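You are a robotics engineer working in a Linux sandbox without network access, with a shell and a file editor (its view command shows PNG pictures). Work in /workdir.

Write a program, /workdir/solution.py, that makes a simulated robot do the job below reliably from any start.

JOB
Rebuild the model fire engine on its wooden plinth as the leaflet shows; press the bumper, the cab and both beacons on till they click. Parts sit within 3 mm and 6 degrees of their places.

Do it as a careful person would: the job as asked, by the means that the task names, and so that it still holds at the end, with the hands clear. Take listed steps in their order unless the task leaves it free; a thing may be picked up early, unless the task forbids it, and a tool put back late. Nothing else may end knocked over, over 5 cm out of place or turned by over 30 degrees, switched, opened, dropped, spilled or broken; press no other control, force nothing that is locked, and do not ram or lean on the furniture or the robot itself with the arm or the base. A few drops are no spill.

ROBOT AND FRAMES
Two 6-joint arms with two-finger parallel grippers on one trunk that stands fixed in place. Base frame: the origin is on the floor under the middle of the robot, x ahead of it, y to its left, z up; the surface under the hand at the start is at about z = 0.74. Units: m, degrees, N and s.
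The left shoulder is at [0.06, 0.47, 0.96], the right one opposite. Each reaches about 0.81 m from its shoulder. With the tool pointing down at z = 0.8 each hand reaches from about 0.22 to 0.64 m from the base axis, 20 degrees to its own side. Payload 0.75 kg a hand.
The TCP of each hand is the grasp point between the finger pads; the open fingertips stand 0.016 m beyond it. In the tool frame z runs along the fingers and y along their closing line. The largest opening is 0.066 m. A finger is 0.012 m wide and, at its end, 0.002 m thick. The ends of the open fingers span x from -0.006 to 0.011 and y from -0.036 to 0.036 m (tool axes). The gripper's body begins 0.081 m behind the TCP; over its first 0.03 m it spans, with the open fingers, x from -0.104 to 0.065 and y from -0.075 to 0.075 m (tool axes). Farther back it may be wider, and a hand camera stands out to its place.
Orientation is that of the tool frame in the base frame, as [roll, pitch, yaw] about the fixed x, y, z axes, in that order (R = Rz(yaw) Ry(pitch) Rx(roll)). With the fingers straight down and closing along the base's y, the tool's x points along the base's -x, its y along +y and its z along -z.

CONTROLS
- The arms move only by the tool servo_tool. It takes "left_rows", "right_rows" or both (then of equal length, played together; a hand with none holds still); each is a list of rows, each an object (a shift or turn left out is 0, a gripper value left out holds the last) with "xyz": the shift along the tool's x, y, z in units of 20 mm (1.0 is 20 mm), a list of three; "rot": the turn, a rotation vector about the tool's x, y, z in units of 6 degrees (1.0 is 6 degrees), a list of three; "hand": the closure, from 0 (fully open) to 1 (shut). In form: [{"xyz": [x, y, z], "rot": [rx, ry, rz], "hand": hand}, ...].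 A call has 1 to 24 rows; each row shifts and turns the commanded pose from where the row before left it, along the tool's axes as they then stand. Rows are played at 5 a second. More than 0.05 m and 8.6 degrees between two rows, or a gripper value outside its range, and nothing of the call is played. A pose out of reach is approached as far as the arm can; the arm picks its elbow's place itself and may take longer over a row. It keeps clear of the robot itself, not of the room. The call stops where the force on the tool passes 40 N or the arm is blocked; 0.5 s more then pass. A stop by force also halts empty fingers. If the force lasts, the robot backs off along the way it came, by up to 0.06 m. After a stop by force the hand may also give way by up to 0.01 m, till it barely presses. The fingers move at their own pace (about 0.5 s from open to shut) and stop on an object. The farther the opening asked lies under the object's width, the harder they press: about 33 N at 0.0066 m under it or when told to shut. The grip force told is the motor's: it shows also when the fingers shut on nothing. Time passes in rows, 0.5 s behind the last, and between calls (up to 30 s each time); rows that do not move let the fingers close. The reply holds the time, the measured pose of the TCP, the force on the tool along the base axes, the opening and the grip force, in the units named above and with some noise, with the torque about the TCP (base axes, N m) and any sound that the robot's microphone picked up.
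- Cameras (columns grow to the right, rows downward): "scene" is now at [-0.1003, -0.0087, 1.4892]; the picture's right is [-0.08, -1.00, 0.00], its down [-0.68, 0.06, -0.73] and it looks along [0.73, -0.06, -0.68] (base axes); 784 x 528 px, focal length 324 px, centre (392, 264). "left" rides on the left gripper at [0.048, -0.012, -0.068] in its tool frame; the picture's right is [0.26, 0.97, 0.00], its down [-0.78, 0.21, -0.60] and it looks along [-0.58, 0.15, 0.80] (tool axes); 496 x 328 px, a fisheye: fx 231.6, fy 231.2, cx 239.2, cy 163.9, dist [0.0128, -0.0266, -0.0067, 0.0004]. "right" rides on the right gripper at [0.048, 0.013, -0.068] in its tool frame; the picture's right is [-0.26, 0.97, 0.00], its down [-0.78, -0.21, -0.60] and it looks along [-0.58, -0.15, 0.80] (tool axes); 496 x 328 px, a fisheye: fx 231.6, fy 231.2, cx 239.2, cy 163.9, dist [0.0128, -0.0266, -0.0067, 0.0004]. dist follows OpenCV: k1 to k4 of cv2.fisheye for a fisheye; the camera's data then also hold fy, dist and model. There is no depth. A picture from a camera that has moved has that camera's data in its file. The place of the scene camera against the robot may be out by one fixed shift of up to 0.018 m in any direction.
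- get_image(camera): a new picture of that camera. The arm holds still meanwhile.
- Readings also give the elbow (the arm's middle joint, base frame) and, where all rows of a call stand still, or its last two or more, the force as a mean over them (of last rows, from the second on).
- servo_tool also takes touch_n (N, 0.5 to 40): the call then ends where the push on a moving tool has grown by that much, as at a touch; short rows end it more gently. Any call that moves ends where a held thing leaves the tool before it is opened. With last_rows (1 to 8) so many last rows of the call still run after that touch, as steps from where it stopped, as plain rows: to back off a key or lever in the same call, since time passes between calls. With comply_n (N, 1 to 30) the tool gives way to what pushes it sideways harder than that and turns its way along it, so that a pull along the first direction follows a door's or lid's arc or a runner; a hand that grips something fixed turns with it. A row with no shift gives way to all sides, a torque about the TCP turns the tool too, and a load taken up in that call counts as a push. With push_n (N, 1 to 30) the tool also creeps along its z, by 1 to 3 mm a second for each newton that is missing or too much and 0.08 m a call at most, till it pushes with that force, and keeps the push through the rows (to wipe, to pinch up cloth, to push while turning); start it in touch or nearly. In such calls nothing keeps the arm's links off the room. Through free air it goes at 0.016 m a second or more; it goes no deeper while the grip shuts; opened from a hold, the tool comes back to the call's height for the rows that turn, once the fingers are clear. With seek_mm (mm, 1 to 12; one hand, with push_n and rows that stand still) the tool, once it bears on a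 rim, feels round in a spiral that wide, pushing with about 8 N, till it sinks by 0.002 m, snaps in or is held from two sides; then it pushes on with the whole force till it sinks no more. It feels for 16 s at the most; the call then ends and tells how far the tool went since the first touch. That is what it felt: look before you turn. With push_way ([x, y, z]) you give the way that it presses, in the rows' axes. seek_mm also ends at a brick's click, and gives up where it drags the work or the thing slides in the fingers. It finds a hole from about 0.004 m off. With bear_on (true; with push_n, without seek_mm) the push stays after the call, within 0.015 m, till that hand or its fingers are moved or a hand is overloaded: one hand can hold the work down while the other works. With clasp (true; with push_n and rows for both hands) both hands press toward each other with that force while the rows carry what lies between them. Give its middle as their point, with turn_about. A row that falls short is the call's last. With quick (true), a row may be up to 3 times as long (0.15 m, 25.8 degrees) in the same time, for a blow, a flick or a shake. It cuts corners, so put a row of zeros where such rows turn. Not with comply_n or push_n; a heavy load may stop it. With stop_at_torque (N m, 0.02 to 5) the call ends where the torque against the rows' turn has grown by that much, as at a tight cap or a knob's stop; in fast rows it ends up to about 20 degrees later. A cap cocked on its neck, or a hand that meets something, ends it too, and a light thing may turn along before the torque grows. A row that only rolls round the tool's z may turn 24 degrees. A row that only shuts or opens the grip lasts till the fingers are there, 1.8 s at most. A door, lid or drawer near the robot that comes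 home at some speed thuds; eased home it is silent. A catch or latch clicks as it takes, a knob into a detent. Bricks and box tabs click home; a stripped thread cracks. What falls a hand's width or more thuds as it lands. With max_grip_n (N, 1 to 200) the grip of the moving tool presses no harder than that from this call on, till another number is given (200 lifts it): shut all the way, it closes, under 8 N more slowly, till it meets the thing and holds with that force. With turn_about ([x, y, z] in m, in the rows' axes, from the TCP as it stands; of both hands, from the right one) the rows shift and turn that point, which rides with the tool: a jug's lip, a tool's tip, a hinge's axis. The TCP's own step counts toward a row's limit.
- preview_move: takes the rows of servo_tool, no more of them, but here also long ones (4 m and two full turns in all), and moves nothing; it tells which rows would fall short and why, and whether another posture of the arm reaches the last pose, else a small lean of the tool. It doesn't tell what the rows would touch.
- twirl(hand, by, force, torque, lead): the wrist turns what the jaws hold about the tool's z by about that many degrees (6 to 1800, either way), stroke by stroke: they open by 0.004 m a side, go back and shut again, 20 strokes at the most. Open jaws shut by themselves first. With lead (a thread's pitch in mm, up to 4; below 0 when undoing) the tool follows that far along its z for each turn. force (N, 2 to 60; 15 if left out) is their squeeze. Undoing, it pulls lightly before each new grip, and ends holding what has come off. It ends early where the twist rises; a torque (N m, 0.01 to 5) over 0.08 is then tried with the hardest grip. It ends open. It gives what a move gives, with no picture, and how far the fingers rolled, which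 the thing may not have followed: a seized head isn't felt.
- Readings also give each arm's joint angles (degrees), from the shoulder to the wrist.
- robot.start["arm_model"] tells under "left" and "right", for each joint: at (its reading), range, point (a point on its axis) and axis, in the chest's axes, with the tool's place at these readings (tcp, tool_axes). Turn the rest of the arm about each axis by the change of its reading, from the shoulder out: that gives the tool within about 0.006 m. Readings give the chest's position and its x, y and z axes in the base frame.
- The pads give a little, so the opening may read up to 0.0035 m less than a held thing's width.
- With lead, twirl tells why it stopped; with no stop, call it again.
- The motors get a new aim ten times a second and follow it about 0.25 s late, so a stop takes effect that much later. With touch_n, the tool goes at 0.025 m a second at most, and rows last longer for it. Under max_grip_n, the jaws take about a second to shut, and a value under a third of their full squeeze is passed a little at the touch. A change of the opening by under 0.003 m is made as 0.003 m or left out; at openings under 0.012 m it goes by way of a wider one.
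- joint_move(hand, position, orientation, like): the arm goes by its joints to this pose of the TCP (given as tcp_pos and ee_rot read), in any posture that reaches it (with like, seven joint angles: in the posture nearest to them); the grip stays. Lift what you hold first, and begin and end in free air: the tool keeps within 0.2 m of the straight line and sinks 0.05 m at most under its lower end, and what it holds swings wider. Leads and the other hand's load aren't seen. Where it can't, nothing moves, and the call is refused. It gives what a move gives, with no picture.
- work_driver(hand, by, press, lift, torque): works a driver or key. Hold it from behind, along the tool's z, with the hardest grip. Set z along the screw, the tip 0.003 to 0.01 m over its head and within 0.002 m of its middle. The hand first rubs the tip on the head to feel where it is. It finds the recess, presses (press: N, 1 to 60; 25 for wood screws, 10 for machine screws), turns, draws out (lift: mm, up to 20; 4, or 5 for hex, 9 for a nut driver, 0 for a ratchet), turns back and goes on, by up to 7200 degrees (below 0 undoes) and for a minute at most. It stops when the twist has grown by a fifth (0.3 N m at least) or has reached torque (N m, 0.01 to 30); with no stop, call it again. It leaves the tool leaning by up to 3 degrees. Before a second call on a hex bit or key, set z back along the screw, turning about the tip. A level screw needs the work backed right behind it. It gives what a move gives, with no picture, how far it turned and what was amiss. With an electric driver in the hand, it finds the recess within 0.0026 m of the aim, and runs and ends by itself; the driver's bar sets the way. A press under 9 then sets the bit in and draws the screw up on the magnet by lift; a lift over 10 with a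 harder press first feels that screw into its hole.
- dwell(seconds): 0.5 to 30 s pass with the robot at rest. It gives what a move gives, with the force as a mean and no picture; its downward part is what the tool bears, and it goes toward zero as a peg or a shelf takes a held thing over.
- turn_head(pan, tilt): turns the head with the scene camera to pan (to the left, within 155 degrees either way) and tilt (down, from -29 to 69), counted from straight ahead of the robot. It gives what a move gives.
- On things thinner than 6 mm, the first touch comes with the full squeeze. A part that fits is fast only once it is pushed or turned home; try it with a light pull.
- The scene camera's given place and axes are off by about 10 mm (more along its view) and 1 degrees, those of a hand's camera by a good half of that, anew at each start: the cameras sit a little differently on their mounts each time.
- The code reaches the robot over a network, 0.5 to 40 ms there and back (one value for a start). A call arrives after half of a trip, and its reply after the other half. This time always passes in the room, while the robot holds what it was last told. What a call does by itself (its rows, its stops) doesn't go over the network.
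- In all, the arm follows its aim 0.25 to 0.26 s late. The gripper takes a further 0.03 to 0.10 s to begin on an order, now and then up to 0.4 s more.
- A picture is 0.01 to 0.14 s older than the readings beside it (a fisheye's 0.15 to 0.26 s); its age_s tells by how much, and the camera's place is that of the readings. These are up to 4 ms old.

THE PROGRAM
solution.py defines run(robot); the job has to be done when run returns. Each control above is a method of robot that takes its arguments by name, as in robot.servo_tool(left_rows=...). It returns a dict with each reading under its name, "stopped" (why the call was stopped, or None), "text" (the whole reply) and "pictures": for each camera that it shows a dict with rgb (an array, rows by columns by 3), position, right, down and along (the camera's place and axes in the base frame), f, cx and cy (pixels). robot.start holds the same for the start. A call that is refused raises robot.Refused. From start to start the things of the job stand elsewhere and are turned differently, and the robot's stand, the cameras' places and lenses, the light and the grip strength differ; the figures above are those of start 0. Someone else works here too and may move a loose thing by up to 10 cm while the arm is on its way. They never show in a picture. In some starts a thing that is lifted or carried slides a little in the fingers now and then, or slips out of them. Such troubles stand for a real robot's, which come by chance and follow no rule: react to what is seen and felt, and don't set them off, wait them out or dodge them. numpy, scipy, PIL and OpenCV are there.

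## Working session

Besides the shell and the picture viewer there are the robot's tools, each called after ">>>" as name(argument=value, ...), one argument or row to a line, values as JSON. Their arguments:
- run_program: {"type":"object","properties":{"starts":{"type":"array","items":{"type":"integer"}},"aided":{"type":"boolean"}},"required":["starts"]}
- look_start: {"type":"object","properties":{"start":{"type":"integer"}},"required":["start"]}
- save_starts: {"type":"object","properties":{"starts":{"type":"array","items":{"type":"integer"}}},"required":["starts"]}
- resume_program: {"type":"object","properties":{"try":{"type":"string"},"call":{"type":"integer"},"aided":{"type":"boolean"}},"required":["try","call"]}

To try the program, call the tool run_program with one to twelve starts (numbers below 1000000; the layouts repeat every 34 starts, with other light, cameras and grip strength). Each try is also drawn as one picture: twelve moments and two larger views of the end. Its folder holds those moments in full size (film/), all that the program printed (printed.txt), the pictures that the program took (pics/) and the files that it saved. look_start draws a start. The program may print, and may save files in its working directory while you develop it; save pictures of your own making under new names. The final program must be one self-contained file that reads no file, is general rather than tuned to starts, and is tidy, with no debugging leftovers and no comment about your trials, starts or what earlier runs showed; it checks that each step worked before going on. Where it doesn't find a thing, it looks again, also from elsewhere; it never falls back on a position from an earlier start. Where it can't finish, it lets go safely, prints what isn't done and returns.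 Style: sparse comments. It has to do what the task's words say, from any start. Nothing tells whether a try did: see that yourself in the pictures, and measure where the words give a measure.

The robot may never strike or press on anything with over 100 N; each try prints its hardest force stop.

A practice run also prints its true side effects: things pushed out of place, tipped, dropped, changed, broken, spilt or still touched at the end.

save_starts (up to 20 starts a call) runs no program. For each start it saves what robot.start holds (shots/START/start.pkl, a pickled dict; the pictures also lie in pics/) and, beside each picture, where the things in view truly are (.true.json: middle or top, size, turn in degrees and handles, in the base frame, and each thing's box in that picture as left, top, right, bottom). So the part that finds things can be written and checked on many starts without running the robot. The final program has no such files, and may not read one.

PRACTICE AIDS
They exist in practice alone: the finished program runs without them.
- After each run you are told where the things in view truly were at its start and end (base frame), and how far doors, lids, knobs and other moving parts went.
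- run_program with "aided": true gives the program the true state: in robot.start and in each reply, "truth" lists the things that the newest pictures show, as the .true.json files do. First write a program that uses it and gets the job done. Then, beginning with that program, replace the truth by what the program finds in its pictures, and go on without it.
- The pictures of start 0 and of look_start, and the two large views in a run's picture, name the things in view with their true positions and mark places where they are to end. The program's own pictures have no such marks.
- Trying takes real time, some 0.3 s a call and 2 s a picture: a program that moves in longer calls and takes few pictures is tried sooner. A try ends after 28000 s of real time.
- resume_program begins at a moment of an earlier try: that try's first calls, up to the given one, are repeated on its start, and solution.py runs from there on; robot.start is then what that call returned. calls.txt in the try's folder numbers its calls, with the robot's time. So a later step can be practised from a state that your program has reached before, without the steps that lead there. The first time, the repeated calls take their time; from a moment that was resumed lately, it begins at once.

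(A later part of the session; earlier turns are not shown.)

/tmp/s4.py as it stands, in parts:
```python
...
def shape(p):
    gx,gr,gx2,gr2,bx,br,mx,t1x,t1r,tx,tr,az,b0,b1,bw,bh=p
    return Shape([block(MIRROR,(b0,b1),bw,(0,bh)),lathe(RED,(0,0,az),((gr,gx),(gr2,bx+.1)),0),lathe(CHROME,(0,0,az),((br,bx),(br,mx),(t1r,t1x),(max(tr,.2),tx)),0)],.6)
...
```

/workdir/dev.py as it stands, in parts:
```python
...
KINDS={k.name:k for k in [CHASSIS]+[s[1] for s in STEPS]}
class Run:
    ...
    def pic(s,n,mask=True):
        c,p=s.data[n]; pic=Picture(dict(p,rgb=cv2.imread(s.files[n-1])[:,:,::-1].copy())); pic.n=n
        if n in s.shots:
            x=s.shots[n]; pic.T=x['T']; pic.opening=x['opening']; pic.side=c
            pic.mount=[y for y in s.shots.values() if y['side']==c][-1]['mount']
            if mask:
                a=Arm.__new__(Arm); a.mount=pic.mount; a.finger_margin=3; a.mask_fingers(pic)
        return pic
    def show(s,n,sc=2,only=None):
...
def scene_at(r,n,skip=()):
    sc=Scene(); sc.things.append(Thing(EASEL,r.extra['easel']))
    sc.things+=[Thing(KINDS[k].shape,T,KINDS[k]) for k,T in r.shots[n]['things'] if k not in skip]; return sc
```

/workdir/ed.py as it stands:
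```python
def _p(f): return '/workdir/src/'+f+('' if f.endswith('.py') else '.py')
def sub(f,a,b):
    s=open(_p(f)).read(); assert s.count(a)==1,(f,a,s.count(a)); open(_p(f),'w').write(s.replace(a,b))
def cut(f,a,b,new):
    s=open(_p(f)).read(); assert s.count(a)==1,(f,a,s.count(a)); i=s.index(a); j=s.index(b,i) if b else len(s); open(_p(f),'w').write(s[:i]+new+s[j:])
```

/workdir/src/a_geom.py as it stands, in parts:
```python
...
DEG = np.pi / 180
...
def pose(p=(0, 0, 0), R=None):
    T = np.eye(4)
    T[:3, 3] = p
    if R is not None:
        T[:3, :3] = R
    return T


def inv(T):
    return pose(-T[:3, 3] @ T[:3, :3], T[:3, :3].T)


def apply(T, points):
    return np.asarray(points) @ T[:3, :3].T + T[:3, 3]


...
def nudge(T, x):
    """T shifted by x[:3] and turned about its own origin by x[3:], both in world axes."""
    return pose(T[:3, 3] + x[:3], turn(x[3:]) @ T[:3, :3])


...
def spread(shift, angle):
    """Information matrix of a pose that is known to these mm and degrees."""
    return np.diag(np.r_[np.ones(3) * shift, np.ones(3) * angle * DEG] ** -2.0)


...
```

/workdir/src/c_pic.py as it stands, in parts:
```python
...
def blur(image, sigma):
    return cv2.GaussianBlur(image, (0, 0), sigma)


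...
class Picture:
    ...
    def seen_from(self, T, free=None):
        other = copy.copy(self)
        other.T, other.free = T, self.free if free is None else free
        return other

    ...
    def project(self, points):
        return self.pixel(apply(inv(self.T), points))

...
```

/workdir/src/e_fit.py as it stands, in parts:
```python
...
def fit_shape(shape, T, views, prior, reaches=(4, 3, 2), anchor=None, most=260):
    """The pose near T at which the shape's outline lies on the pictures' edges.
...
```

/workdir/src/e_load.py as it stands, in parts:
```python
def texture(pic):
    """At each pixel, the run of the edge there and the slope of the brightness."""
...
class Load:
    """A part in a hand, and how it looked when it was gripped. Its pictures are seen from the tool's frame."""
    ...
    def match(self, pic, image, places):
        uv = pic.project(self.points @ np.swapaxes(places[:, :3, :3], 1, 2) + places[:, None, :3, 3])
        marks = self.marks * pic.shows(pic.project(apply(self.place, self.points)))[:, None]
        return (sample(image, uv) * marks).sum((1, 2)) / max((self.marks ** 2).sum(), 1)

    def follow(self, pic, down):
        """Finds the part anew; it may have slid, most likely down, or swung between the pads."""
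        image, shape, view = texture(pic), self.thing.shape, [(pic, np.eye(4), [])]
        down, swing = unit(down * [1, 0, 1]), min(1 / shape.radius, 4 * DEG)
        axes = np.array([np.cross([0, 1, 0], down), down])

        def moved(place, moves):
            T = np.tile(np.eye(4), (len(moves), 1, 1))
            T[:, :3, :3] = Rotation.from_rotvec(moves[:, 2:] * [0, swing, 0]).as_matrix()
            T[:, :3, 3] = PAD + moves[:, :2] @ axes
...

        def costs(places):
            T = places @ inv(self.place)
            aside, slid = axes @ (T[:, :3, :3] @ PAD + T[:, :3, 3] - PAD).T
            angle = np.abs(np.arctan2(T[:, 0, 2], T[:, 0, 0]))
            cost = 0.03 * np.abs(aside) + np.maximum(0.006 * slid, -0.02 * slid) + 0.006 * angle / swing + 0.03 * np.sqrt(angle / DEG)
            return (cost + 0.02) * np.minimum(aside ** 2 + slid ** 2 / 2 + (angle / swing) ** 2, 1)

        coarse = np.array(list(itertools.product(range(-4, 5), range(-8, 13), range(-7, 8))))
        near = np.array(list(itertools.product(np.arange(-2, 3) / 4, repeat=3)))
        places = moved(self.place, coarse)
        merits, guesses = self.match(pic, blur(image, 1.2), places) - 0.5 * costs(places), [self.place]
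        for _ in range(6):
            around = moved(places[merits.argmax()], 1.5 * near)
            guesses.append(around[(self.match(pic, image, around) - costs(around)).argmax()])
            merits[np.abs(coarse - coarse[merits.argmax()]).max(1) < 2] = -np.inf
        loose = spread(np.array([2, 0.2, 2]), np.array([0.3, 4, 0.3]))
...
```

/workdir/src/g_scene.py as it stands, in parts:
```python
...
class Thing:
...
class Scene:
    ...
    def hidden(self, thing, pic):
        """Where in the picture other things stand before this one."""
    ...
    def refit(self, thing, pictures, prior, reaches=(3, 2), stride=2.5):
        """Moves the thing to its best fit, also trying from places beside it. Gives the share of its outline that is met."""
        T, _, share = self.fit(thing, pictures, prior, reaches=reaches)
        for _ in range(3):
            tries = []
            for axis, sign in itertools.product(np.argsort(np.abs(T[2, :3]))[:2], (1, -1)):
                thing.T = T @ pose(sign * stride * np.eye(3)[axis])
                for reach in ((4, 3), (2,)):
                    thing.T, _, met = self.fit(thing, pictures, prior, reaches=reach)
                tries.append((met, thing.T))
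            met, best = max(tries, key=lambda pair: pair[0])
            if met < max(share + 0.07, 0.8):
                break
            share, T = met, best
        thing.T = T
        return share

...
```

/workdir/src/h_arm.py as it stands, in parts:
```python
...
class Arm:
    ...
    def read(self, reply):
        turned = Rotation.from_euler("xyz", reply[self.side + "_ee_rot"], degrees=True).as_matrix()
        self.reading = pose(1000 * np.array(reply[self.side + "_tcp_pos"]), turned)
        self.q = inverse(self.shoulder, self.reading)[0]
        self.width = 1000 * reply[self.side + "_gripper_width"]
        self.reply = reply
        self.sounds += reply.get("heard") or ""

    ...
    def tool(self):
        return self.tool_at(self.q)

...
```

```bash
cd /workdir && for f in runs/031*/notes.txt; do echo $f $(awk '/PLAN cab/{f=1} /CKPT left/{f=0} f&&/in hand/{n++} END{print n}' $f) $(awk '/PLAN right beacon/{f=1} /CKPT engine/{f=0} f&&/in hand/{n++} END{print n}' $f); done; awk '/PLAN cab/{f=1} /CKPT left/{f=0} f{print}' runs/031_start130/notes.txt | grep -v "follow\|watch" | cut -c1-150 | head -70
```

```text
runs/031_start129/notes.txt 11 2
runs/031_start130/notes.txt 3 5
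runs/031_start131/notes.txt 2 2
runs/031_start132/notes.txt 2 2
runs/031_start133/notes.txt 2 2
runs/031_start134/notes.txt 2 2
[788] PLAN cab left cost 10.5 width 57.4 opening 66.0 [-16.38 303.04  30.22] -> [-99.93 219.61   0.  ] False [ 0. -0. -1.]
[794]    locate 126 0.18 -0.09 0.01 0.00 -0.01 -0.17 share 0.63 TRUTH [ 0.5 -0.7 -0. ] yaw 0 tilt 0/0
[794]    likeness 1.67
[802]    locate 127 0.06 0.07 0.00 0.01 -0.00 0.02 share 0.64 TRUTH [ 0.4 -0.8 -0. ] yaw 0 tilt 0/0
[812]    gripped 57.3 23.3
[814]    held 128 0.06 -0.01 0.02 0.07 -0.19 0.06 0.64
[815]    astray -0.33 -0.02 0.07 0.05 -0.44 -0.22 [-0.02  0.03  0.03]
[818]    in hand 129 0.05 0.02 -0.00 0.08 0.24 -0.02 width 57.3 TRUTH [ 1.1 -0.8  0.1] yaw 0 tilt 0/0
[835]    locate 130 0.06 0.06 0.00 0.00 0.00 -0.20 share 0.72 TRUTH [ 0.3 -1.3 -0. ] yaw 0 tilt 0/0
[835]    set down, likeness 1.65
[835] CKPT cab
[835] PLAN cab right cost 6.1 width 57.4 opening 66.0 [-100.55  220.01   30.2 ] -> [ 72.44 112.87  36.22] True [-0.1   0.6  -0.79]
[840]    locate 131 0.21 -0.28 0.00 0.01 0.00 0.38 share 0.73 TRUTH [ 0.1 -1.  -0. ] yaw -0 tilt 0/0
[840]    likeness 1.79
[846]    locate 132 0.07 -0.11 -0.00 0.01 0.00 0.11 share 0.75 TRUTH [ 0.  -0.9 -0. ] yaw -0 tilt 0/0
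[856]    gripped 57.1 24.6
[858]    held 133 -0.27 -0.37 -0.17 0.34 0.14 0.23 0.71
[859]    astray 0.39 -0.05 0.00 -0.00 0.42 -0.08 [ 0.13 -0.08 -0.14]
[862]    in hand 134 0.60 0.03 -1.07 0.10 0.51 0.12 width 57.1 TRUTH [ 0.2  1.  -1.1] yaw -0 tilt 2/0
[867]    in hand 135 0.01 0.02 -0.03 0.04 0.14 0.05 width 57.1 TRUTH [-0.8  1.2 -1. ] yaw 0 tilt 2/0
[868]    down 36.0 [ 0.37 -1.99 34.3 ] [-0.3   0.16 -0.36] [-16.4, -10.3, 1.1]
[869]    down 36.0 [-1.2   0.48 33.98] [-0.3   0.16 -0.26] [-0.3, -1.4, 1.5]
[870]    down 36.0 [ 0.11 -0.89 36.2 ] [-0.3   0.16 -0.25] [-18.9, -11.9, -0.8]
[871]    down 36.0 [ 1.04 -0.51 35.9 ] [0.   0.06 0.29] [-19.6, -11.0, 0.9]
[872]    down 36.0 [-1.12 -0.11 32.1 ] [-0.3   0.16  0.24] [20.0, 12.6, -6.2]
[873]    down 36.0 [-0.79  0.47 34.72] [-0.2  -0.01  0.23] [17.0, 11.6, -7.0]
[874]    down 36.0 [ 0.64 -0.01 37.02] [-0.21 -0.09 -0.03] [2.1, 1.0, -7.5]
[875]    down 34.5 [ 1.22 -0.72 35.16] [-0.12 -0.34  0.19] [11.1, 8.7, -0.5]
[876]    down 34.5 [-1.95  0.47 33.39] [-0.3   0.08  0.18] [4.9, 1.9, 1.6]
[877]    down 33.0 [ 1.45 -0.63 34.43] [ 0.1   0.05 -0.01] [3.4, 2.7, 1.1]
[878]    down 34.5 [-1.18 -1.22 31.78] [-0.07  0.55 -0.26] [22.7, 14.5, -5.9]
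[879]    down 33.0 [-0.79 -0.06 31.59] [-0.   -0.1   0.26] [-6.6, -4.5, 0.4]
[880]    down 31.5 [ 1.35 -0.18 31.84] [ 0.19 -0.19 -0.31] [3.6, 2.2, 0.8]
[881]    down 30.0 [ 1.    0.73 33.04] [ 0.2   0.13 -0.46] [-17.5, -11.5, 0.5]
[882]    down 28.5 [-0.23 -0.44 27.85] [-0.11 -0.09  0.05] [21.6, 14.1, -4.1]
[883]    down 27.0 [ 0.5   1.41 28.19] [ 0.08 -0.27  0.03] [-18.9, -12.1, -0.3]
[884]    down 25.5 [-0.59 -0.42 24.52] [-0.19  0.4  -0.49] [-14.7, -9.0, 1.7]
[885]    down 24.0 [ 1.96  0.52 24.48] [ 0.08 -0.34 -0.23] [-10.4, -6.7, 1.1]
[886]    down 22.5 [ 0.61  0.44 23.66] [-0.01 -0.02 -0.29] [9.0, 5.6, -4.9]
[887]    down 21.0 [ 0.66 -0.52 19.86] [-0.31 -0.08 -0.26] [-11.8, -7.4, 1.2]
[888]    down 19.5 [ 0.31 -0.07 17.26] [-0.01 -0.1   0.04] [4.4, 1.9, 2.0]
[889]    down 18.0 [ 0.42 -0.06 16.26] [ 0.    0.15 -0.39] [9.7, 6.6, -5.8]
[890]    down 16.5 [ 0.39  0.02 16.59] [ 0.1  -0.02 -0.11] [7.9, 5.2, -6.2]
[891]    down 15.0 [ 0.28  0.03 16.66] [-0.   -0.02 -0.11] [-17.9, -11.9, 1.3]
[892]    down 13.5 [ 1.12  0.63 16.25] [-0.01 -0.1  -0.06] [-19.3, -11.3, 1.4]
[893]    down 12.0 [-0.14 -0.37  8.91] [-0.11 -0.09 -0.08] [5.4, 3.5, 1.7]
[894]    down 9.3 [-0.1   0.12 10.65] [-0.   -0.02 -0.12] [-17.6, -11.0, 0.4]
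[895]    down 9.3 [ 0.49  1.11 11.68] [ 0.1  -0.1   0.13] [-19.0, -12.1, 1.3]
[896]    down 9.3 [-1.11  0.25  8.6 ] [-0.18  0.32  0.33] [-18.4, -11.3, 1.0]
[897]    down 9.3 [-0.92  0.34  8.73] [-0.08  0.31  0.03] [15.0, 10.2, -6.1]
[898]    down 9.3 [ 0.27  0.13 10.06] [ 0.01  0.31 -0.27] [-16.3, -10.8, 1.0]
[899]    down 9.3 [ 1.03  0.63 10.45] [-0.   -0.02  0.09] [-18.9, -11.2, 2.0]
[900]    down 7.8 [0.83 0.22 8.95] [-0.   -0.1   0.03] [23.0, 15.0, -4.7]
[901]    down 6.3 [0.94 0.22 8.94] [-0.01 -0.18 -0.14] [16.8, 10.6, -3.9]
[902]    down 4.8 [1.05 1.05 8.46] [ 0.39 -0.28 -0.2 ] [5.0, 3.0, 7.0]
[903]    down 7.8 [-0.16  0.4   8.28] [ 0.09 -0.18  0.26] [-15.0, -8.0, 3.1]
[904]    down 6.3 [-0.16  0.4   8.28] [ 0.09 -0.18  0.26] [-0.4, -0.6, 5.4]
[905]    down 4.8 [-0.02  0.48  8.21] [ 0.19 -0.19  0.16] [-1.9, -1.6, 7.6]
[906]    down 3.3 [0.36 1.53 7.59] [ 0.5  -0.04 -0.23] [5.2, 2.8, 9.2]
[907]    down 7.8 [-0.3  -0.55  4.25] [-0.31 -0.08  0.12] [-15.3, -9.4, 2.4]
[908]    down 6.3 [-0.46 -0.55  2.75] [-0.31 -0.16  0.26] [4.5, 3.1, -7.7]
[909]    down 4.8 [-0.43 -0.45  2.91] [-0.42 -0.32  0.24] [1.7, 1.1, -6.9]
[910]    down 3.3 [0.07 0.08 2.1 ] [ 0.2  -0.11  0.01] [-0.8, -0.3, 1.3]
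[911]    down 1.8 [0.43 0.07 1.83] [ 0.3   0.05 -0.27] [-6.7, -4.7, 4.6]
[912]    down 0.3 [0.4  0.07 1.93] [ 0.3   0.05 -0.17] [-1.3, -2.3, 3.5]
[913]    down -1.2 [0.63 0.08 2.04] [ 0.32  0.29 -0.29] [-18.0, -13.7, 5.4]
[914]    down -2.7 [0.9  0.25 1.64] [ 0.62  0.35 -0.33] [3.2, -1.2, 9.7]
[930]    SITS cab 136 -0.01 0.02 0.87 0.15 0.06 -0.01 lead 1.13 there 0.75
[930]    RESULT cab 136 True TRUTH [ 0.3 -0.4  0.8] yaw 0 tilt 0/0
[930] CKPT press cab
```

```bash
cd /workdir && awk '/PLAN cab/{f=1} /CKPT left/{f=0} f{print}' runs/031_start129/notes.txt | grep -v "follow\|watch" | awk '/down/{last=$0; next} {if(last)print last; last=""; print}' | cut -c1-150 | head -50;  awk '/PLAN right beacon/{f=1} /CKPT engine/{f=0} f{print}' runs/031_start130/notes.txt | grep -v "follow\|watch" | awk '/down/{last=$0; next} {if(last)print last; last=""; print}' | cut -c1-150 | head -30
```

```text
[562] PLAN cab left cost 1.9 width 57.4 opening 66.0 [-66.66 357.92  30.2 ] -> [ 72.3  113.11  35.99] True [ 0.04  0.38 -0.92]
[565]    locate 86 0.07 -0.25 -0.00 -0.00 0.00 0.04 share 0.67 TRUTH [ 0.7 -0.5 -0. ] yaw 0 tilt 0/0
[565]    likeness 1.72
[572]    locate 87 0.17 -0.18 -0.01 -0.00 0.01 -0.01 share 0.68 TRUTH [ 0.5 -0.4 -0. ] yaw 0 tilt 0/0
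[576]    settle False 3 [ 1.42 -0.54  0.78] -> [-0.99  0.83 -0.64] [-0.14  0.02  0.26] trim [-0.26  0.22  0.39  0.09 -0.07 -0.28]
[588]    gripped 57.2 25.6
[590]    held 88 -0.14 0.27 -0.09 -0.14 0.00 -0.04 0.75
[591]    astray -0.66 0.12 -0.02 0.09 -0.19 -0.01 [-0.54  0.17  0.05]
[595]    in hand 89 0.02 -0.01 -0.03 -0.05 0.09 -0.09 width 57.2 TRUTH [-0.5 -6.  -0.4] yaw -1 tilt 1/1
[601]    settle False 6 [-0.73  1.89 14.36] -> [-0.41 -0.45  0.54] [ 0.25  0.08 -0.18] trim [-0.14 -0.31  0.69 -0.2  -0.29  0.23]
[603]    in hand 90 -0.14 0.05 0.34 0.16 -0.00 0.22 width 57.2 TRUTH [-0.5 -5.6  0.8] yaw 0 tilt 1/0
[624]    down 16.5 [ 1.6  -1.49 22.17] [-0.45 -0.48  0.3 ] [-9.9, 7.5, 8.4]
[631]    in hand 91 -0.00 0.01 0.01 0.02 -0.05 0.07 width 57.2 TRUTH [ 0.7 -5.5 -0.1] yaw -0 tilt 3/0
[645]    down 16.5 [ 1.11 -1.05 22.41] [-0.41 -0.25  0.33] [-14.3, 11.3, 4.6]
[652]    settle False 6 [ -0.48  -0.85 -15.37] -> [ 0.1  -0.38  0.76] [-0.11  0.01 -0.06] trim [-0.08 -0.15  0.42 -0.32 -0.33 -0.09]
[654]    in hand 92 -0.00 -0.00 0.01 -0.01 -0.06 0.03 width 57.2 TRUTH [ 0.4 -5.1  0.1] yaw 0 tilt 3/0
[689]    down 1.8 [ 0.44 -0.29  7.18] [-0.58 -0.16  0.31] [-10.9, 9.1, 7.7]
[696]    in hand 93 -0.13 -0.00 0.35 -0.02 -0.07 0.01 width 57.2 TRUTH [-0.1 -4.6  0.6] yaw 0 tilt 3/0
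[708]    down 0.3 [ 0.82 -0.72  6.56] [-0.79 -0.23  0.4 ] [12.2, -5.7, 12.0]
[715]    settle False 6 [-0.66 -1.92 -4.53] -> [-0.51 -1.31  1.35] [-0.1  -0.06 -0.32] trim [-0.37  0.01  0.32 -0.33 -0.12 -0.32]
[717]    in hand 94 0.00 -0.01 0.00 -0.04 -0.02 0.02 width 57.2 TRUTH [ 0.1 -5.4  0.6] yaw 0 tilt 3/0
[734]    down -1.2 [0.95 0.45 5.32] [-0.3  -0.3  -0.18] [-0.5, 4.5, 14.7]
[739]    in hand 95 0.01 -0.01 0.00 -0.04 -0.05 0.03 width 57.2 TRUTH [-0.2 -4.7  0.8] yaw 0 tilt 3/0
[763]    down 1.8 [ 0.98 -0.47  7.02] [-0.54 -0.54 -0.03] [-6.7, 5.6, 7.6]
[771]    in hand 96 0.37 -0.01 0.15 -0.04 -0.09 0.06 width 57.2 TRUTH [ 0.4 -4.4  0.9] yaw -0 tilt 3/0
[792]    down 0.3 [-0.07 -1.59  6.49] [-0.73 -0.13  0.24] [-6.0, 2.1, 8.9]
[799]    settle False 6 [ 3.21  1.79 -4.61] -> [ 1.75  1.15 -0.42] [-0.01 -0.32 -0.01] trim [-0.25 -0.29  0.11 -0.11 -0.1  -0.17]
[801]    in hand 97 0.02 -0.00 0.00 -0.04 -0.07 0.03 width 57.2 TRUTH [ 0.6 -4.6  1. ] yaw 0 tilt 3/0
[821]    down 0.3 [ 1.22 -0.02  6.34] [-0.63 -0.27  0.25] [12.9, -5.7, 10.4]
[828]    settle False 6 [-2.66  0.09 -4.18] -> [-0.73 -1.18  1.55] [-0.02  0.08 -0.17] trim [-0.37  0.21  0.42 -0.39 -0.35 -0.31]
[830]    in hand 98 0.03 -0.01 0.00 -0.04 -0.09 0.04 width 57.2 TRUTH [ 0.8 -4.2  0.9] yaw 0 tilt 3/0
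[849]    down 3.3 [ 0.31 -1.18 10.9 ] [-0.56 -0.19  0.03] [-11.1, 9.8, 20.0]
[856]    settle False 6 [  3.47  -4.37 -26.79] -> [-0.06  0.68 -0.29] [ 0.15 -0.22 -0.24] trim [-0.05 -0.3   0.44 -0.29 -0.24 -0.13]
[858]    in hand 99 -0.14 0.01 -0.50 0.01 -0.10 0.00 width 57.2 TRUTH [-0. -5.  1.] yaw 0 tilt 2/0
[902]    down -2.7 [1.7  0.71 0.44] [-0.17 -0.15 -0.11] [3.4, 0.5, 7.2]
[916]    SITS cab 100 -0.01 -0.20 0.83 0.31 -0.03 0.28 lead 1.46 there 0.67
[916]    RESULT cab 100 True TRUTH [-0.4 -1.   1. ] yaw 0 tilt 0/0
[916] CKPT press cab
[916]    PRESS cab [ 0.24 -0.2  -0.95] [-0.81 -0.58 -0.08] 1.7
[926]    settle True 6 [-0.2  -1.24 10.69] -> [ 0.03 -0.39  0.37] [-0.28  0.32  0.12] trim [-0.15 -0.11  0.6  -0.07 -0.22 -0.09]
[936]    settle False 10 [ 0.03 -0.39  4.37] -> [0.42 0.4  2.37] [0.18 0.03 0.05] trim [ 0.01  0.05 -0.22 -0.08  0.29 -0.07]
[940]    press 6 0 [-0.03  0.01  0.22  0.11 -0.34 -0.07] [ 1.24 -1.24  2.03] [-0.7, -0.2, 6.2] 
[941]    press 10 0 [-0.04  0.1   0.04  0.05  0.08 -0.29] [ 0.44 -0.93  1.67] [-7.5, 7.0, 6.3] 
[942]    press 14 0 [-0.    0.19 -0.08 -0.04  0.02 -0.11] [ 1.05 -1.26  1.57] [-9.8, 7.6, 10.9] 
[943]    press 18 0 [ 0.01  0.31 -0.3  -0.06  0.21  0.01] [ 1.22 -1.34  1.38] [-6.0, 5.6, 14.2] 
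[944]    press 18 1 [ 0.06  0.47 -0.48 -0.18  0.02  0.23] [ 2.25 -1.99  0.98] [2.6, -3.0, 17.2] 
[945]    >> servo_tool None ['heard: snap']
[945]    press 22 0 [-0.04  0.47 -0.38  0.22  0.05  0.08] [ 1.88 -1.45  0.32] [-4.8, 5.1, 19.1] snap
[1068] PLAN right beacon left cost 7.5 width 11.4 opening 32.0 [-18.07 428.39   6.95] -> [ 88.22 122.08  89.93] True [ 0.36 -0.61 -0.71]
[1074]    locate 146 -0.03 -0.19 0.00 0.00 -0.00 -0.12 share 0.71 TRUTH [ 0.2 -1.   0.2] yaw 177 tilt 0/0
[1074]    likeness 1.78
[1081]    locate 147 -0.02 0.00 0.00 0.00 -0.00 -0.08 share 0.68 TRUTH [ 0.2 -1.   0.2] yaw 177 tilt 0/0
[1091]    settle True 6 [-0.06 -0.06  2.78] -> [-0.01 -0.35  0.75] [-0.16 -0.11 -0.35] trim [ 0.08 -0.12  0.32  0.1   0.22 -0.29]
[1093]    gripped 10.4 22.8
[1096]    held 148 0.00 0.00 0.00 0.00 0.00 -0.00 0.01
[1097]    astray -0.44 -0.10 0.37 0.45 -0.12 0.50 [-0.42  0.    0.38]
[1100]    in hand 149 -0.45 -0.00 -0.09 -0.00 -0.00 -0.00 width 10.4 TRUTH [ 0.6 -2.5  0.2] yaw 165 tilt 2/0
[1106]    settle False 6 [ 0.69  0.2  17.45] -> [-1.06 -0.46  0.04] [ 0.18  0.01 -0.37] trim [-0.02  0.01  0.06 -0.22 -0.3   0.11]
[1108]    in hand 150 -0.00 -0.00 -0.00 -0.00 0.00 -0.00 width 10.4 TRUTH [ 1.5 -2.6  0.5] yaw 164 tilt 1/0
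[1130]    down -0.3 [ 1.67 -0.68  6.09] [-0.48 -0.9   0.01] [9.3, -6.7, 8.0]
[1136]    in hand 151 0.00 -0.00 0.00 -0.00 -0.00 -0.00 width 10.4 TRUTH [ 1.6 -2.3 -0.5] yaw 163 tilt 7/0
[1157]    down -0.3 [ 1.37 -0.49  5.95] [-0.49 -0.6  -0.07] [4.4, -2.3, 9.2]
[1163]    in hand 152 -0.01 0.00 -0.01 0.00 0.07 -0.00 width 10.4 TRUTH [ 1.6 -2.9  0.2] yaw 163 tilt 11/0
[1179]    down -0.3 [ 0.08 -1.22  5.91] [-0.44 -0.36 -0.01] [-5.4, 3.8, 7.5]
[1186]    in hand 153 0.00 0.00 0.00 0.00 -0.00 0.00 width 10.4 TRUTH [ 1.1 -2.8 -0.1] yaw 163 tilt 11/0
[1205]    down -3.3 [2.69 0.67 2.4 ] [-0.18 -0.73 -0.14] [-3.0, 4.7, 9.3]
[1206]    press 6 0 [ 0.01 -0.02  0.24 -0.52 -0.13  0.35] [0.67 0.52 1.61] [4.5, -3.1, 10.5] 
[1207]    press 10 0 [-0.09 -0.14  0.49 -0.18 -0.21  0.19] [-0.34  0.65  1.07] [7.9, -6.1, 12.0] 
[1208]    press 14 0 [-0.1  -0.17  0.54 -0.01 -0.16 -0.16] [-0.57  0.96  0.74] [-5.8, 4.4, 13.6] 
[1209]    >> servo_tool None ['heard: snap']
[1209]    press 18 0 [-0.17 -0.07  0.45  0.47 -0.09 -0.89] [-0.8   1.   -0.32] [-0.3, 0.1, 13.9] snap
```

```bash
cd /workdir && cat > v2.py <<'EOF'
# whole pictures with overlays: v2.py run:n[:r] ...
from dev import *
ims=[]; runs={}
for a in sys.argv[1:]:
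    d,n=a.split(':')[:2]; d=d.replace('_','_start'); r=runs[d]=runs.get(d) or Run(d)
    ims.append(cv2.resize(r.show(int(n),2,only=() if a.count(':')>1 else None),(793,524),interpolation=cv2.INTER_AREA) if len(sys.argv)>3 and not os.environ.get('BIG') else r.show(int(n),2,only=() if a.count(':')>1 else None))
ims+=[0*ims[0]]*(-len(ims)%2)
cv2.imwrite('v/a.png',np.vstack([np.hstack(ims[i:i+2]) for i in range(0,len(ims),2)])[:,:,::-1])
EOF
BIG=1 ./py v2.py 031_129:88 031_129:89 031_130:148 031_130:150; grep -A2 "held 88\|astray -0.66" runs/031_start129/notes.txt | head -8
```

```text
[590]    held 88 -0.14 0.27 -0.09 -0.14 0.00 -0.04 0.75
[591]    astray -0.66 0.12 -0.02 0.09 -0.19 -0.01 [-0.54  0.17  0.05]
[595]    follow 0 match 0.15/0.15 share 0.24/0.24
[595]    in hand 89 0.02 -0.01 -0.03 -0.05 0.09 -0.09 width 57.2 TRUTH [-0.5 -6.  -0.4] yaw -1 tilt 1/1
```

View /workdir/v/a.png

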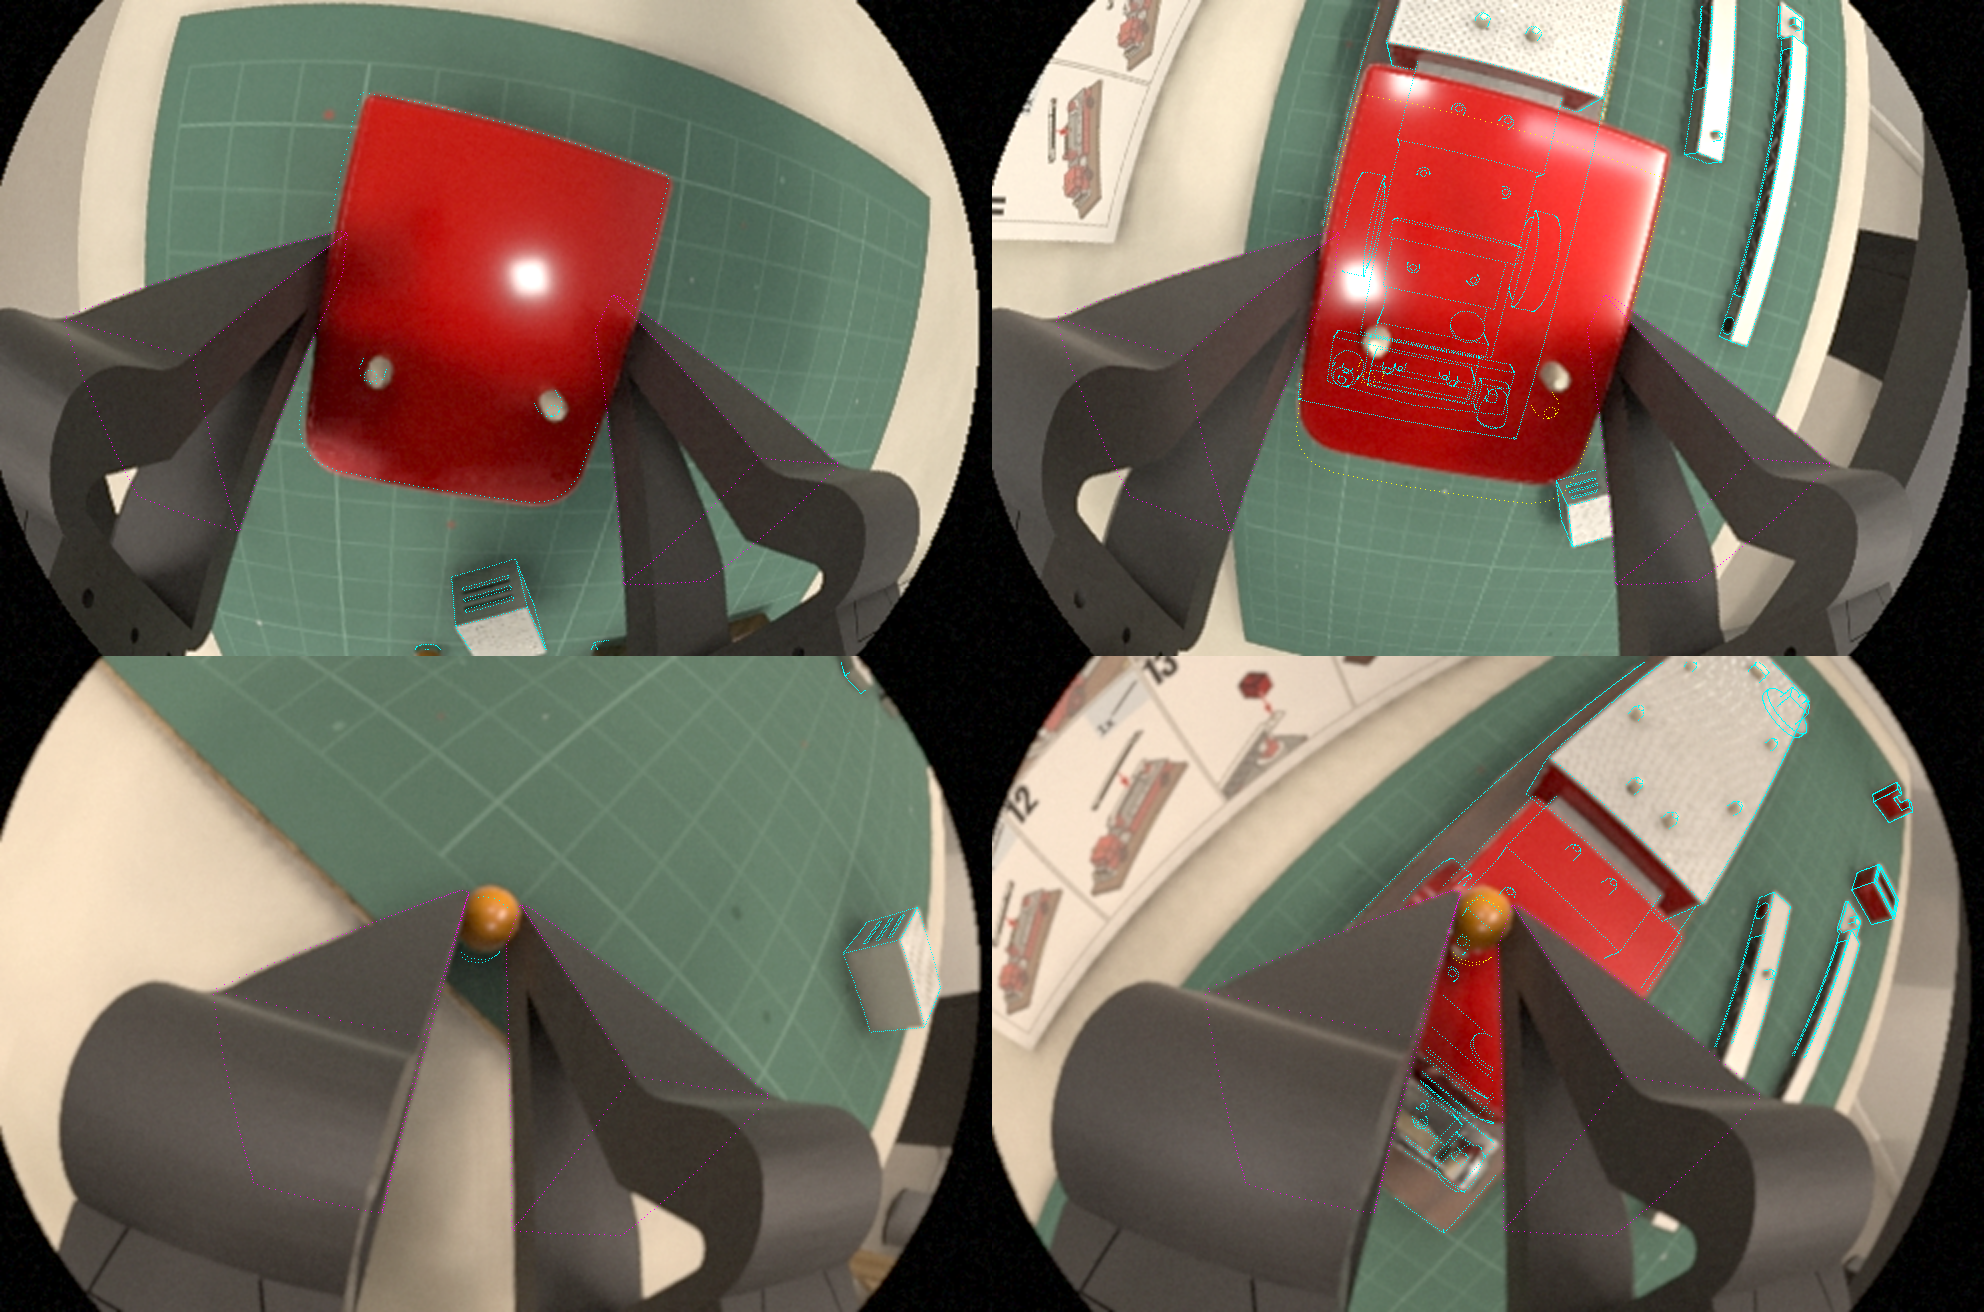

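```bash
cd /workdir && cat > /tmp/e2.py <<'EOF'
from ed import *
sub('e_load',"range(-4, 5), range(-8, 13)","range(-9, 10), range(-9, 13)")
sub('e_load',"cost = 0.03 * np.abs(aside)","cost = 0.02 * np.abs(aside)")
sub('e_load',"it may have slid, most likely down, or swung","it may have slid or swung")
sub('g_scene',"if met < max(share + 0.07, 0.8):","if met < np.clip(0.8, share + 0.07, share + 0.25):")
EOF
./py /tmp/e2.py; cat > h1.py <<'EOF'
# replay in-hand tracking offline: h1.py glob...   prints cases where old or new error is large
from dev import *
import re
N={'bumper':'front bumper','panel':'headlight panel','siren':'siren','bell':'brass bell','interior':'cab interior','cab':'fire engine cab','beacon':'amber beacon','cradle':'boom cradle','cover':'engine cover','ladder':'yellow ladder','locker':'tool locker','turret':'boom turret','main boom':'main boom','basket boom':'basket boom','basket':'rescue basket'}
E=[]
for f in sorted(sum((glob.glob('runs/%s*/notes.txt'%a) for a in sys.argv[1:]),[])):
    r=Run(f.split('/')[1]); txt=open(f).read(); load=None
    for m in re.finditer(r'held (\d+) .* (\S+)\n|in hand (\d+) (\S+ \S+ \S+ \S+ \S+ \S+) .*TRUTH \[([^\]]*)\]',txt):
        n=int(m[1] or m[3]); x=r.shots[n]; pic=r.pic(n); tool=pic.T@inv(x['mount'])
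        if m[1]:
            nx=r.shots.get(n+1); load=None
            if not nx or not nx['load']: continue
            k=KINDS[nx['load'][0]]; sc=scene_at(r,n,[k.name]); th=Thing(k.shape,tool@nx['load'][1],k); sc.things.append(th); s=float(m[2]); s0=s
            if s<.7: s=sc.refit(th,[pic],spread(np.array([0.7, 0.7, 0.2]), np.array([0.5, 0.5, 1])),(4,3,2))
            load=Load(th,inv(tool)@th.T,10,pic.seen_from(x['mount'])); tag='held %.2f>%.2f'%(s0,s)
        elif load and x['load']:
            sc=scene_at(r,n,[k.name]); sc.things.append(th); th.T=tool@load.place
            load.follow(pic.seen_from(x['mount'],pic.free&~sc.hidden(th,pic)),-tool[2,:3]); th.T=tool@load.place
            d=np.array(m[4].split(),float); old=tool@nudge(x['load'][1],np.r_[d[:3],d[3:]*DEG]); e0=np.array(m[5].split(),float)
            e1=e0+apply(old,k.shape.middle)-th.centre; E.append((np.linalg.norm(e0[:2]),np.linalg.norm(e1[:2]),abs(e0[2]),abs(e1[2])))
            if np.linalg.norm(e1-e0)>1 or np.linalg.norm(e1)>3: print(f[5:-10],n,k.name,tag,e0,e1.round(1),flush=True)
E=np.array(E); print(len(E),np.percentile(E,[50,90,99],axis=0))
EOF
(./py h1.py 031 021 > /tmp/h1a.txt 2>&1 &) ; ./py h1.py 022 023 > /tmp/h1b.txt 2>&1; sleep 20; cat /tmp/h1a.txt /tmp/h1b.txt
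```

```text
021_start109 48 panel held 0.37>0.71 [-0.8 -0.8  2.5] [-3.5 -1.2  2.5]
021_start109 49 panel held 0.37>0.71 [-0.8 -0.4  2.3] [-3.4 -0.8  2.3]
021_start109 110 cradle held 0.83>0.83 [-3.2  0.1 -0.3] [-3.2  0.1 -0.3]
021_start111 62 bell held 0.58>0.64 [ 0.5 -0.2 -2.6] [ 0.1 -0.5  1.6]
021_start111 87 beacon held 0.73>0.73 [-30.6   0.5 -25.4] [-30.6   0.5 -25.4]
021_start111 88 beacon held 0.73>0.73 [-31.    0.8 -10.7] [-31.    0.8 -10.7]
021_start111 115 ladder held 0.59>0.60 [-0.4 -0.3 -0. ] [-0.6  0.7  0.5]
021_start111 116 ladder held 0.59>0.60 [-0.4 -0.1  0. ] [-0.6  0.9  0.5]
021_start111 133 main boom held 0.68>0.70 [ 0.2  1.1 -3. ] [ 0.2  1.1 -3. ]
021_start114 59 siren held 0.21>0.25 [-0.  -0.4  3. ] [ 0.1 -0.5  3. ]
021_start114 92 beacon held 0.51>0.63 [-29.7  -0.4 -23.5] [-29.7  -0.4 -23.5]
021_start114 93 beacon held 0.51>0.63 [-33.    0.  -11.2] [-33.    0.  -11.2]
021_start116 127 ladder held 0.67>0.68 [ 0.7  0.7 -0. ] [ 0.6  0.6 -1.2]
021_start116 128 ladder held 0.67>0.68 [0.3 0.3 0.5] [ 0.2  0.2 -0.7]
031_start129 89 cab held 0.75>0.75 [-0.5 -6.  -0.4] [-0.5 -6.  -0.4]
031_start129 90 cab held 0.75>0.75 [-0.5 -5.6  0.8] [-0.5 -5.6  0.8]
031_start129 91 cab held 0.75>0.75 [ 0.7 -5.5 -0.1] [ 0.7 -5.5 -0.1]
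031_start129 92 cab held 0.75>0.75 [ 0.4 -5.1  0.1] [ 0.4 -5.1  0.1]
031_start129 93 cab held 0.75>0.75 [-0.1 -4.6  0.6] [-0.1 -4.6  0.6]
031_start129 94 cab held 0.75>0.75 [ 0.1 -5.4  0.6] [ 0.1 -5.4  0.6]
031_start129 95 cab held 0.75>0.75 [-0.2 -4.7  0.8] [-0.2 -7.7  0.8]
031_start129 96 cab held 0.75>0.75 [ 0.4 -4.4  0.9] [ 0.4 -7.9  0.9]
031_start129 97 cab held 0.75>0.75 [ 0.6 -4.6  1. ] [ 0.6 -8.   1. ]
031_start129 98 cab held 0.75>0.75 [ 0.8 -4.2  0.9] [ 0.9 -7.7  0.9]
031_start129 99 cab held 0.75>0.75 [-0. -5.  1.] [ 0.  -8.4  1.4]
031_start129 106 beacon held 0.87>0.87 [-3.3  0.9 17.3] [-3.3  0.9 17.3]
031_start129 110 beacon held 0.44>0.54 [-31.6   0.5 -29.9] [-31.6   0.5 -30.2]
031_start129 111 beacon held 0.44>0.54 [-32.3  -0.2 -10.3] [-32.4  -0.2 -10.5]
031_start130 142 beacon held 0.69>0.76 [-0.5 -0.8 16.1] [-0.4 -1.  15.7]
031_start130 143 beacon held 0.69>0.76 [-0.5 -0.9 17.5] [-0.4 -1.1 17.1]
031_start130 149 beacon held 0.01>0.59 [ 0.6 -2.5  0.2] [-0.7 -0.2 -0.2]
031_start130 150 beacon held 0.01>0.59 [ 1.5 -2.6  0.5] [ 0.2 -0.2  0. ]
031_start130 151 beacon held 0.01>0.59 [ 1.6 -2.3 -0.5] [ 0.3  0.  -1. ]
031_start130 152 beacon held 0.01>0.59 [ 1.6 -2.9  0.2] [ 0.2 -0.4 -0.3]
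031_start130 153 beacon held 0.01>0.59 [ 1.1 -2.8 -0.1] [-0.2 -0.4 -0.6]
031_start131 70 siren held 0.30>0.61 [ 0.8 -0.3  0.6] [-1.1 -0.5  0.5]
031_start131 71 siren held 0.30>0.61 [ 1.4 -0.8  1.3] [-0.5 -1.   1.2]
031_start132 85 beacon held 0.48>0.48 [-33.4  -2.  -31.2] [-33.4  -2.  -31.2]
031_start132 86 beacon held 0.48>0.48 [-31.9  -0.5  -9.1] [-31.9  -0.5  -9.1]
031_start133 79 beacon held 0.15>0.69 [-0.1 -0.2 -0.5] [-0.8  0.3  0.6]
031_start133 80 beacon held 0.15>0.69 [-0.5 -0.7 15.5] [-1.2 -0.1 16.9]
031_start133 84 beacon held 0.72>0.72 [-33.4  -0.4 -34.1] [-33.4  -0.4 -34.1]
031_start133 85 beacon held 0.72>0.72 [-32.2  -1.  -10.4] [-32.2  -1.  -10.4]
031_start133 130 basket boom held 0.77>0.77 [ 0.1  0.2 -3. ] [ 0.1  0.5 -3. ]
370 [[ 0.63  0.63  0.5   0.5 ]
 [ 1.45  1.42  1.5   1.5 ]
 [32.24 32.26 24.09 24.06]]
022_start102 45 bumper held 0.64>0.64 [-0.4  0.4  0.7] [-0.5  0.3 -0.4]
022_start102 90 beacon held 0.09>0.12 [-34.5  -1.5 -33.2] [-34.5  -1.4 -33.2]
022_start102 91 beacon held 0.09>0.12 [-31.9  -0.4  -9.4] [-31.9  -0.3  -9.4]
022_start107 47 bumper held 0.32>0.32 [ 8.7 -1.9  8. ] [ 8.7 -1.9  8. ]
022_start107 48 bumper held 0.32>0.32 [-0.2 -9.6  7.8] [-0.2 -9.6  7.8]
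022_start107 89 bell held 0.24>0.65 [ 2.1 -1.9  0.4] [1.1 0.7 0.5]
022_start107 125 beacon held 0.08>0.58 [-0.3 -0.8  0.4] [-1.2 -1.3  1.3]
022_start107 126 beacon held 0.08>0.58 [ 2.9 -2.2 17.6] [ 2.  -2.7 18.5]
022_start107 203 main boom held 0.86>0.86 [ 1.  -2.8  0.7] [ 1.  -2.8  0.7]
022_start107 214 basket boom held 0.65>0.65 [ 0.5 -0.2  3. ] [0.4 0.6 2. ]
022_start107 215 basket boom held 0.65>0.65 [ 0.2 -0.6  2.6] [0.1 0.2 1.6]
022_start117 102 beacon held 0.38>0.53 [-32.3  -2.6 -28.1] [-32.4  -2.6 -28. ]
022_start117 103 beacon held 0.38>0.53 [-32.4  -0.8 -10.4] [-32.5  -0.8 -10.3]
022_start119 76 beacon held 0.13>0.21 [-1.8  0.8 17.8] [-1.8  0.9 17.8]
022_start121 55 siren held 0.42>0.48 [ 0.8 -0.5  0.2] [ 0.9 -0.4  3.7]
022_start121 107 beacon held 0.16>0.73 [ 0.2 -0.4  0.7] [-0.5  0.3  1.6]
022_start121 108 beacon held 0.16>0.73 [ 0.2  0.1 -0.2] [-0.4  0.7  0.5]
022_start122 82 beacon held 0.15>0.65 [ 1.2  5.4 19.1] [ 1.6  5.  18.2]
023_start123 74 bell held 0.30>0.72 [ 3.   0.8 -1.4] [ 0.8  0.3 -1.1]
023_start123 75 bell held 0.30>0.72 [ 2.1  0.6 -1.2] [-0.2  0.1 -0.9]
023_start123 76 bell held 0.30>0.72 [ 2.4  0.  -0.7] [ 0.2 -0.5 -0.5]
023_start123 77 bell held 0.30>0.72 [ 2.8  0.2 -0. ] [ 0.7 -0.2 -0.5]
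023_start123 78 bell held 0.30>0.72 [ 2.9  0.3 -0.4] [ 0.6 -0.2 -0.7]
023_start123 101 beacon held 0.55>0.55 [-30.7  -1.4 -27.5] [-30.7  -1.4 -27.5]
023_start123 102 beacon held 0.55>0.55 [-32.9  -0.7 -10.2] [-32.9  -0.7 -10.2]
023_start123 151 basket boom held 0.65>0.65 [ 0.1 -0.  -3.1] [ 0.1  0.  -3.1]
023_start124 62 bell held 0.88>0.88 [-1.7 -0.2 -0.9] [0.2 0.3 0.3]
023_start124 63 bell held 0.88>0.88 [-1.1 -0.2 -1.3] [ 0.8  0.3 -0.1]
023_start124 64 bell held 0.88>0.88 [-1.6 -0.3 -0.7] [0.3 0.2 0.5]
023_start124 65 bell held 0.88>0.88 [-1.7 -0.7  8.8] [ 0.1 -0.2  0.5]
023_start126 97 beacon held 0.44>0.44 [-35.8   0.8 -33.3] [-35.8   0.8 -33.3]
023_start126 98 beacon held 0.44>0.44 [-31.1  -0.8  -9.4] [-31.1  -0.8  -9.4]
023_start128 75 cab held 0.59>0.60 [-0.4 -0.1 -1.3] [-0.1 -0.8 -0.2]
023_start128 86 beacon held 0.27>0.33 [-32.2  -2.7 -30. ] [-32.2  -2.6 -29.9]
023_start128 87 beacon held 0.27>0.33 [-31.7  -0.9  -9.5] [-31.7  -0.8  -9.5]
023_start128 109 ladder held 0.48>0.49 [ 0.5 -0.5 -3.5] [ 0.6 -0.6 -3.5]
394 [[ 0.61  0.6   0.5   0.46]
 [ 1.71  1.48  1.7   1.59]
 [32.4  32.47 27.54 27.52]]
```

```bash
cd /workdir && cat > /tmp/f1.py <<'EOF'
from dev import *
import dev
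r=Run('031_start129'); k=KINDS['cab']; x=r.shots[88]; pic=r.pic(88); tool=pic.T@inv(x['mount']); place=r.shots[89]['load'][1]
th=Thing(k.shape,tool@place,k); load=Load(th,place,57,pic.seen_from(x['mount'])); print(len(load.points))
pic=r.pic(89); tool=pic.T@inv(x['mount']); p=pic.seen_from(x['mount']); im=texture(p)
for a in range(-9,10): 
    d=tool[:3,:3].T@[0,a,0]
    pl=np.array([pose(d+tool[:3,:3].T@[0,0,z])@place for z in (-2,-1,0,1,2)])
    print(a,load.match(p,im,pl),load.match(p,blur(im,1.2),pl),round(fit_shape(k.shape,pl[2],[(p,np.eye(4),[])],spread(np.array([0.3, 0.2, 0.2]), 0.5),(3,2))[2],2))
uv=p.project(apply(place,load.points)); v=r.pic(88).rgb.astype(np.uint8).copy()
for u in uv.astype(int): v[u[1],u[0]]=(0,255,255)
cv2.imwrite('v/a.png',cv2.resize(v,None,fx=2,fy=2)[:,:,::-1])
EOF
./py /tmp/f1.py
```

```text
400
-9 [-0.02 -0.02  0.    0.02  0.02] [-0.01 -0.01  0.01  0.02  0.03] 0.3
-8 [0.02 0.03 0.03 0.04 0.07] [0.02 0.03 0.04 0.05 0.07] 0.45
-7 [0.06 0.08 0.09 0.12 0.15] [0.06 0.08 0.1  0.12 0.13] 0.31
-6 [0.12 0.14 0.16 0.17 0.16] [0.11 0.13 0.15 0.16 0.16] 0.64
-5 [0.14 0.16 0.18 0.19 0.19] [0.14 0.16 0.17 0.18 0.18] 0.69
-4 [0.14 0.16 0.17 0.17 0.15] [0.15 0.16 0.17 0.16 0.15] 0.54
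-3 [0.18 0.17 0.16 0.12 0.12] [0.17 0.17 0.15 0.14 0.13] 0.4
-2 [0.16 0.12 0.13 0.12 0.11] [0.15 0.14 0.13 0.12 0.11] 0.31
-1 [0.12 0.11 0.11 0.11 0.1 ] [0.13 0.12 0.12 0.12 0.11] 0.31
0 [0.14 0.14 0.13 0.14 0.16] [0.14 0.14 0.14 0.14 0.14] 0.24
1 [0.13 0.14 0.15 0.15 0.12] [0.13 0.14 0.14 0.14 0.13] 0.34
2 [0.13 0.14 0.13 0.12 0.12] [0.13 0.13 0.13 0.12 0.11] 0.25
3 [0.14 0.13 0.11 0.1  0.09] [0.13 0.12 0.11 0.1  0.1 ] 0.23
4 [0.09 0.08 0.09 0.1  0.11] [0.1  0.09 0.1  0.1  0.1 ] 0.25
5 [0.08 0.1  0.12 0.1  0.1 ] [0.09 0.1  0.1  0.09 0.08] 0.27
6 [0.09 0.1  0.07 0.06 0.06] [0.08 0.08 0.07 0.06 0.06] 0.25
7 [0.08 0.06 0.07 0.06 0.05] [0.07 0.06 0.06 0.05 0.04] 0.19
8 [0.05 0.06 0.03 0.02 0.01] [0.04 0.04 0.03 0.02 0.02] 0.19
9 [0.03 0.02 0.02 0.01 0.01] [0.02 0.01 0.01 0.01 0.01] 0.17
```

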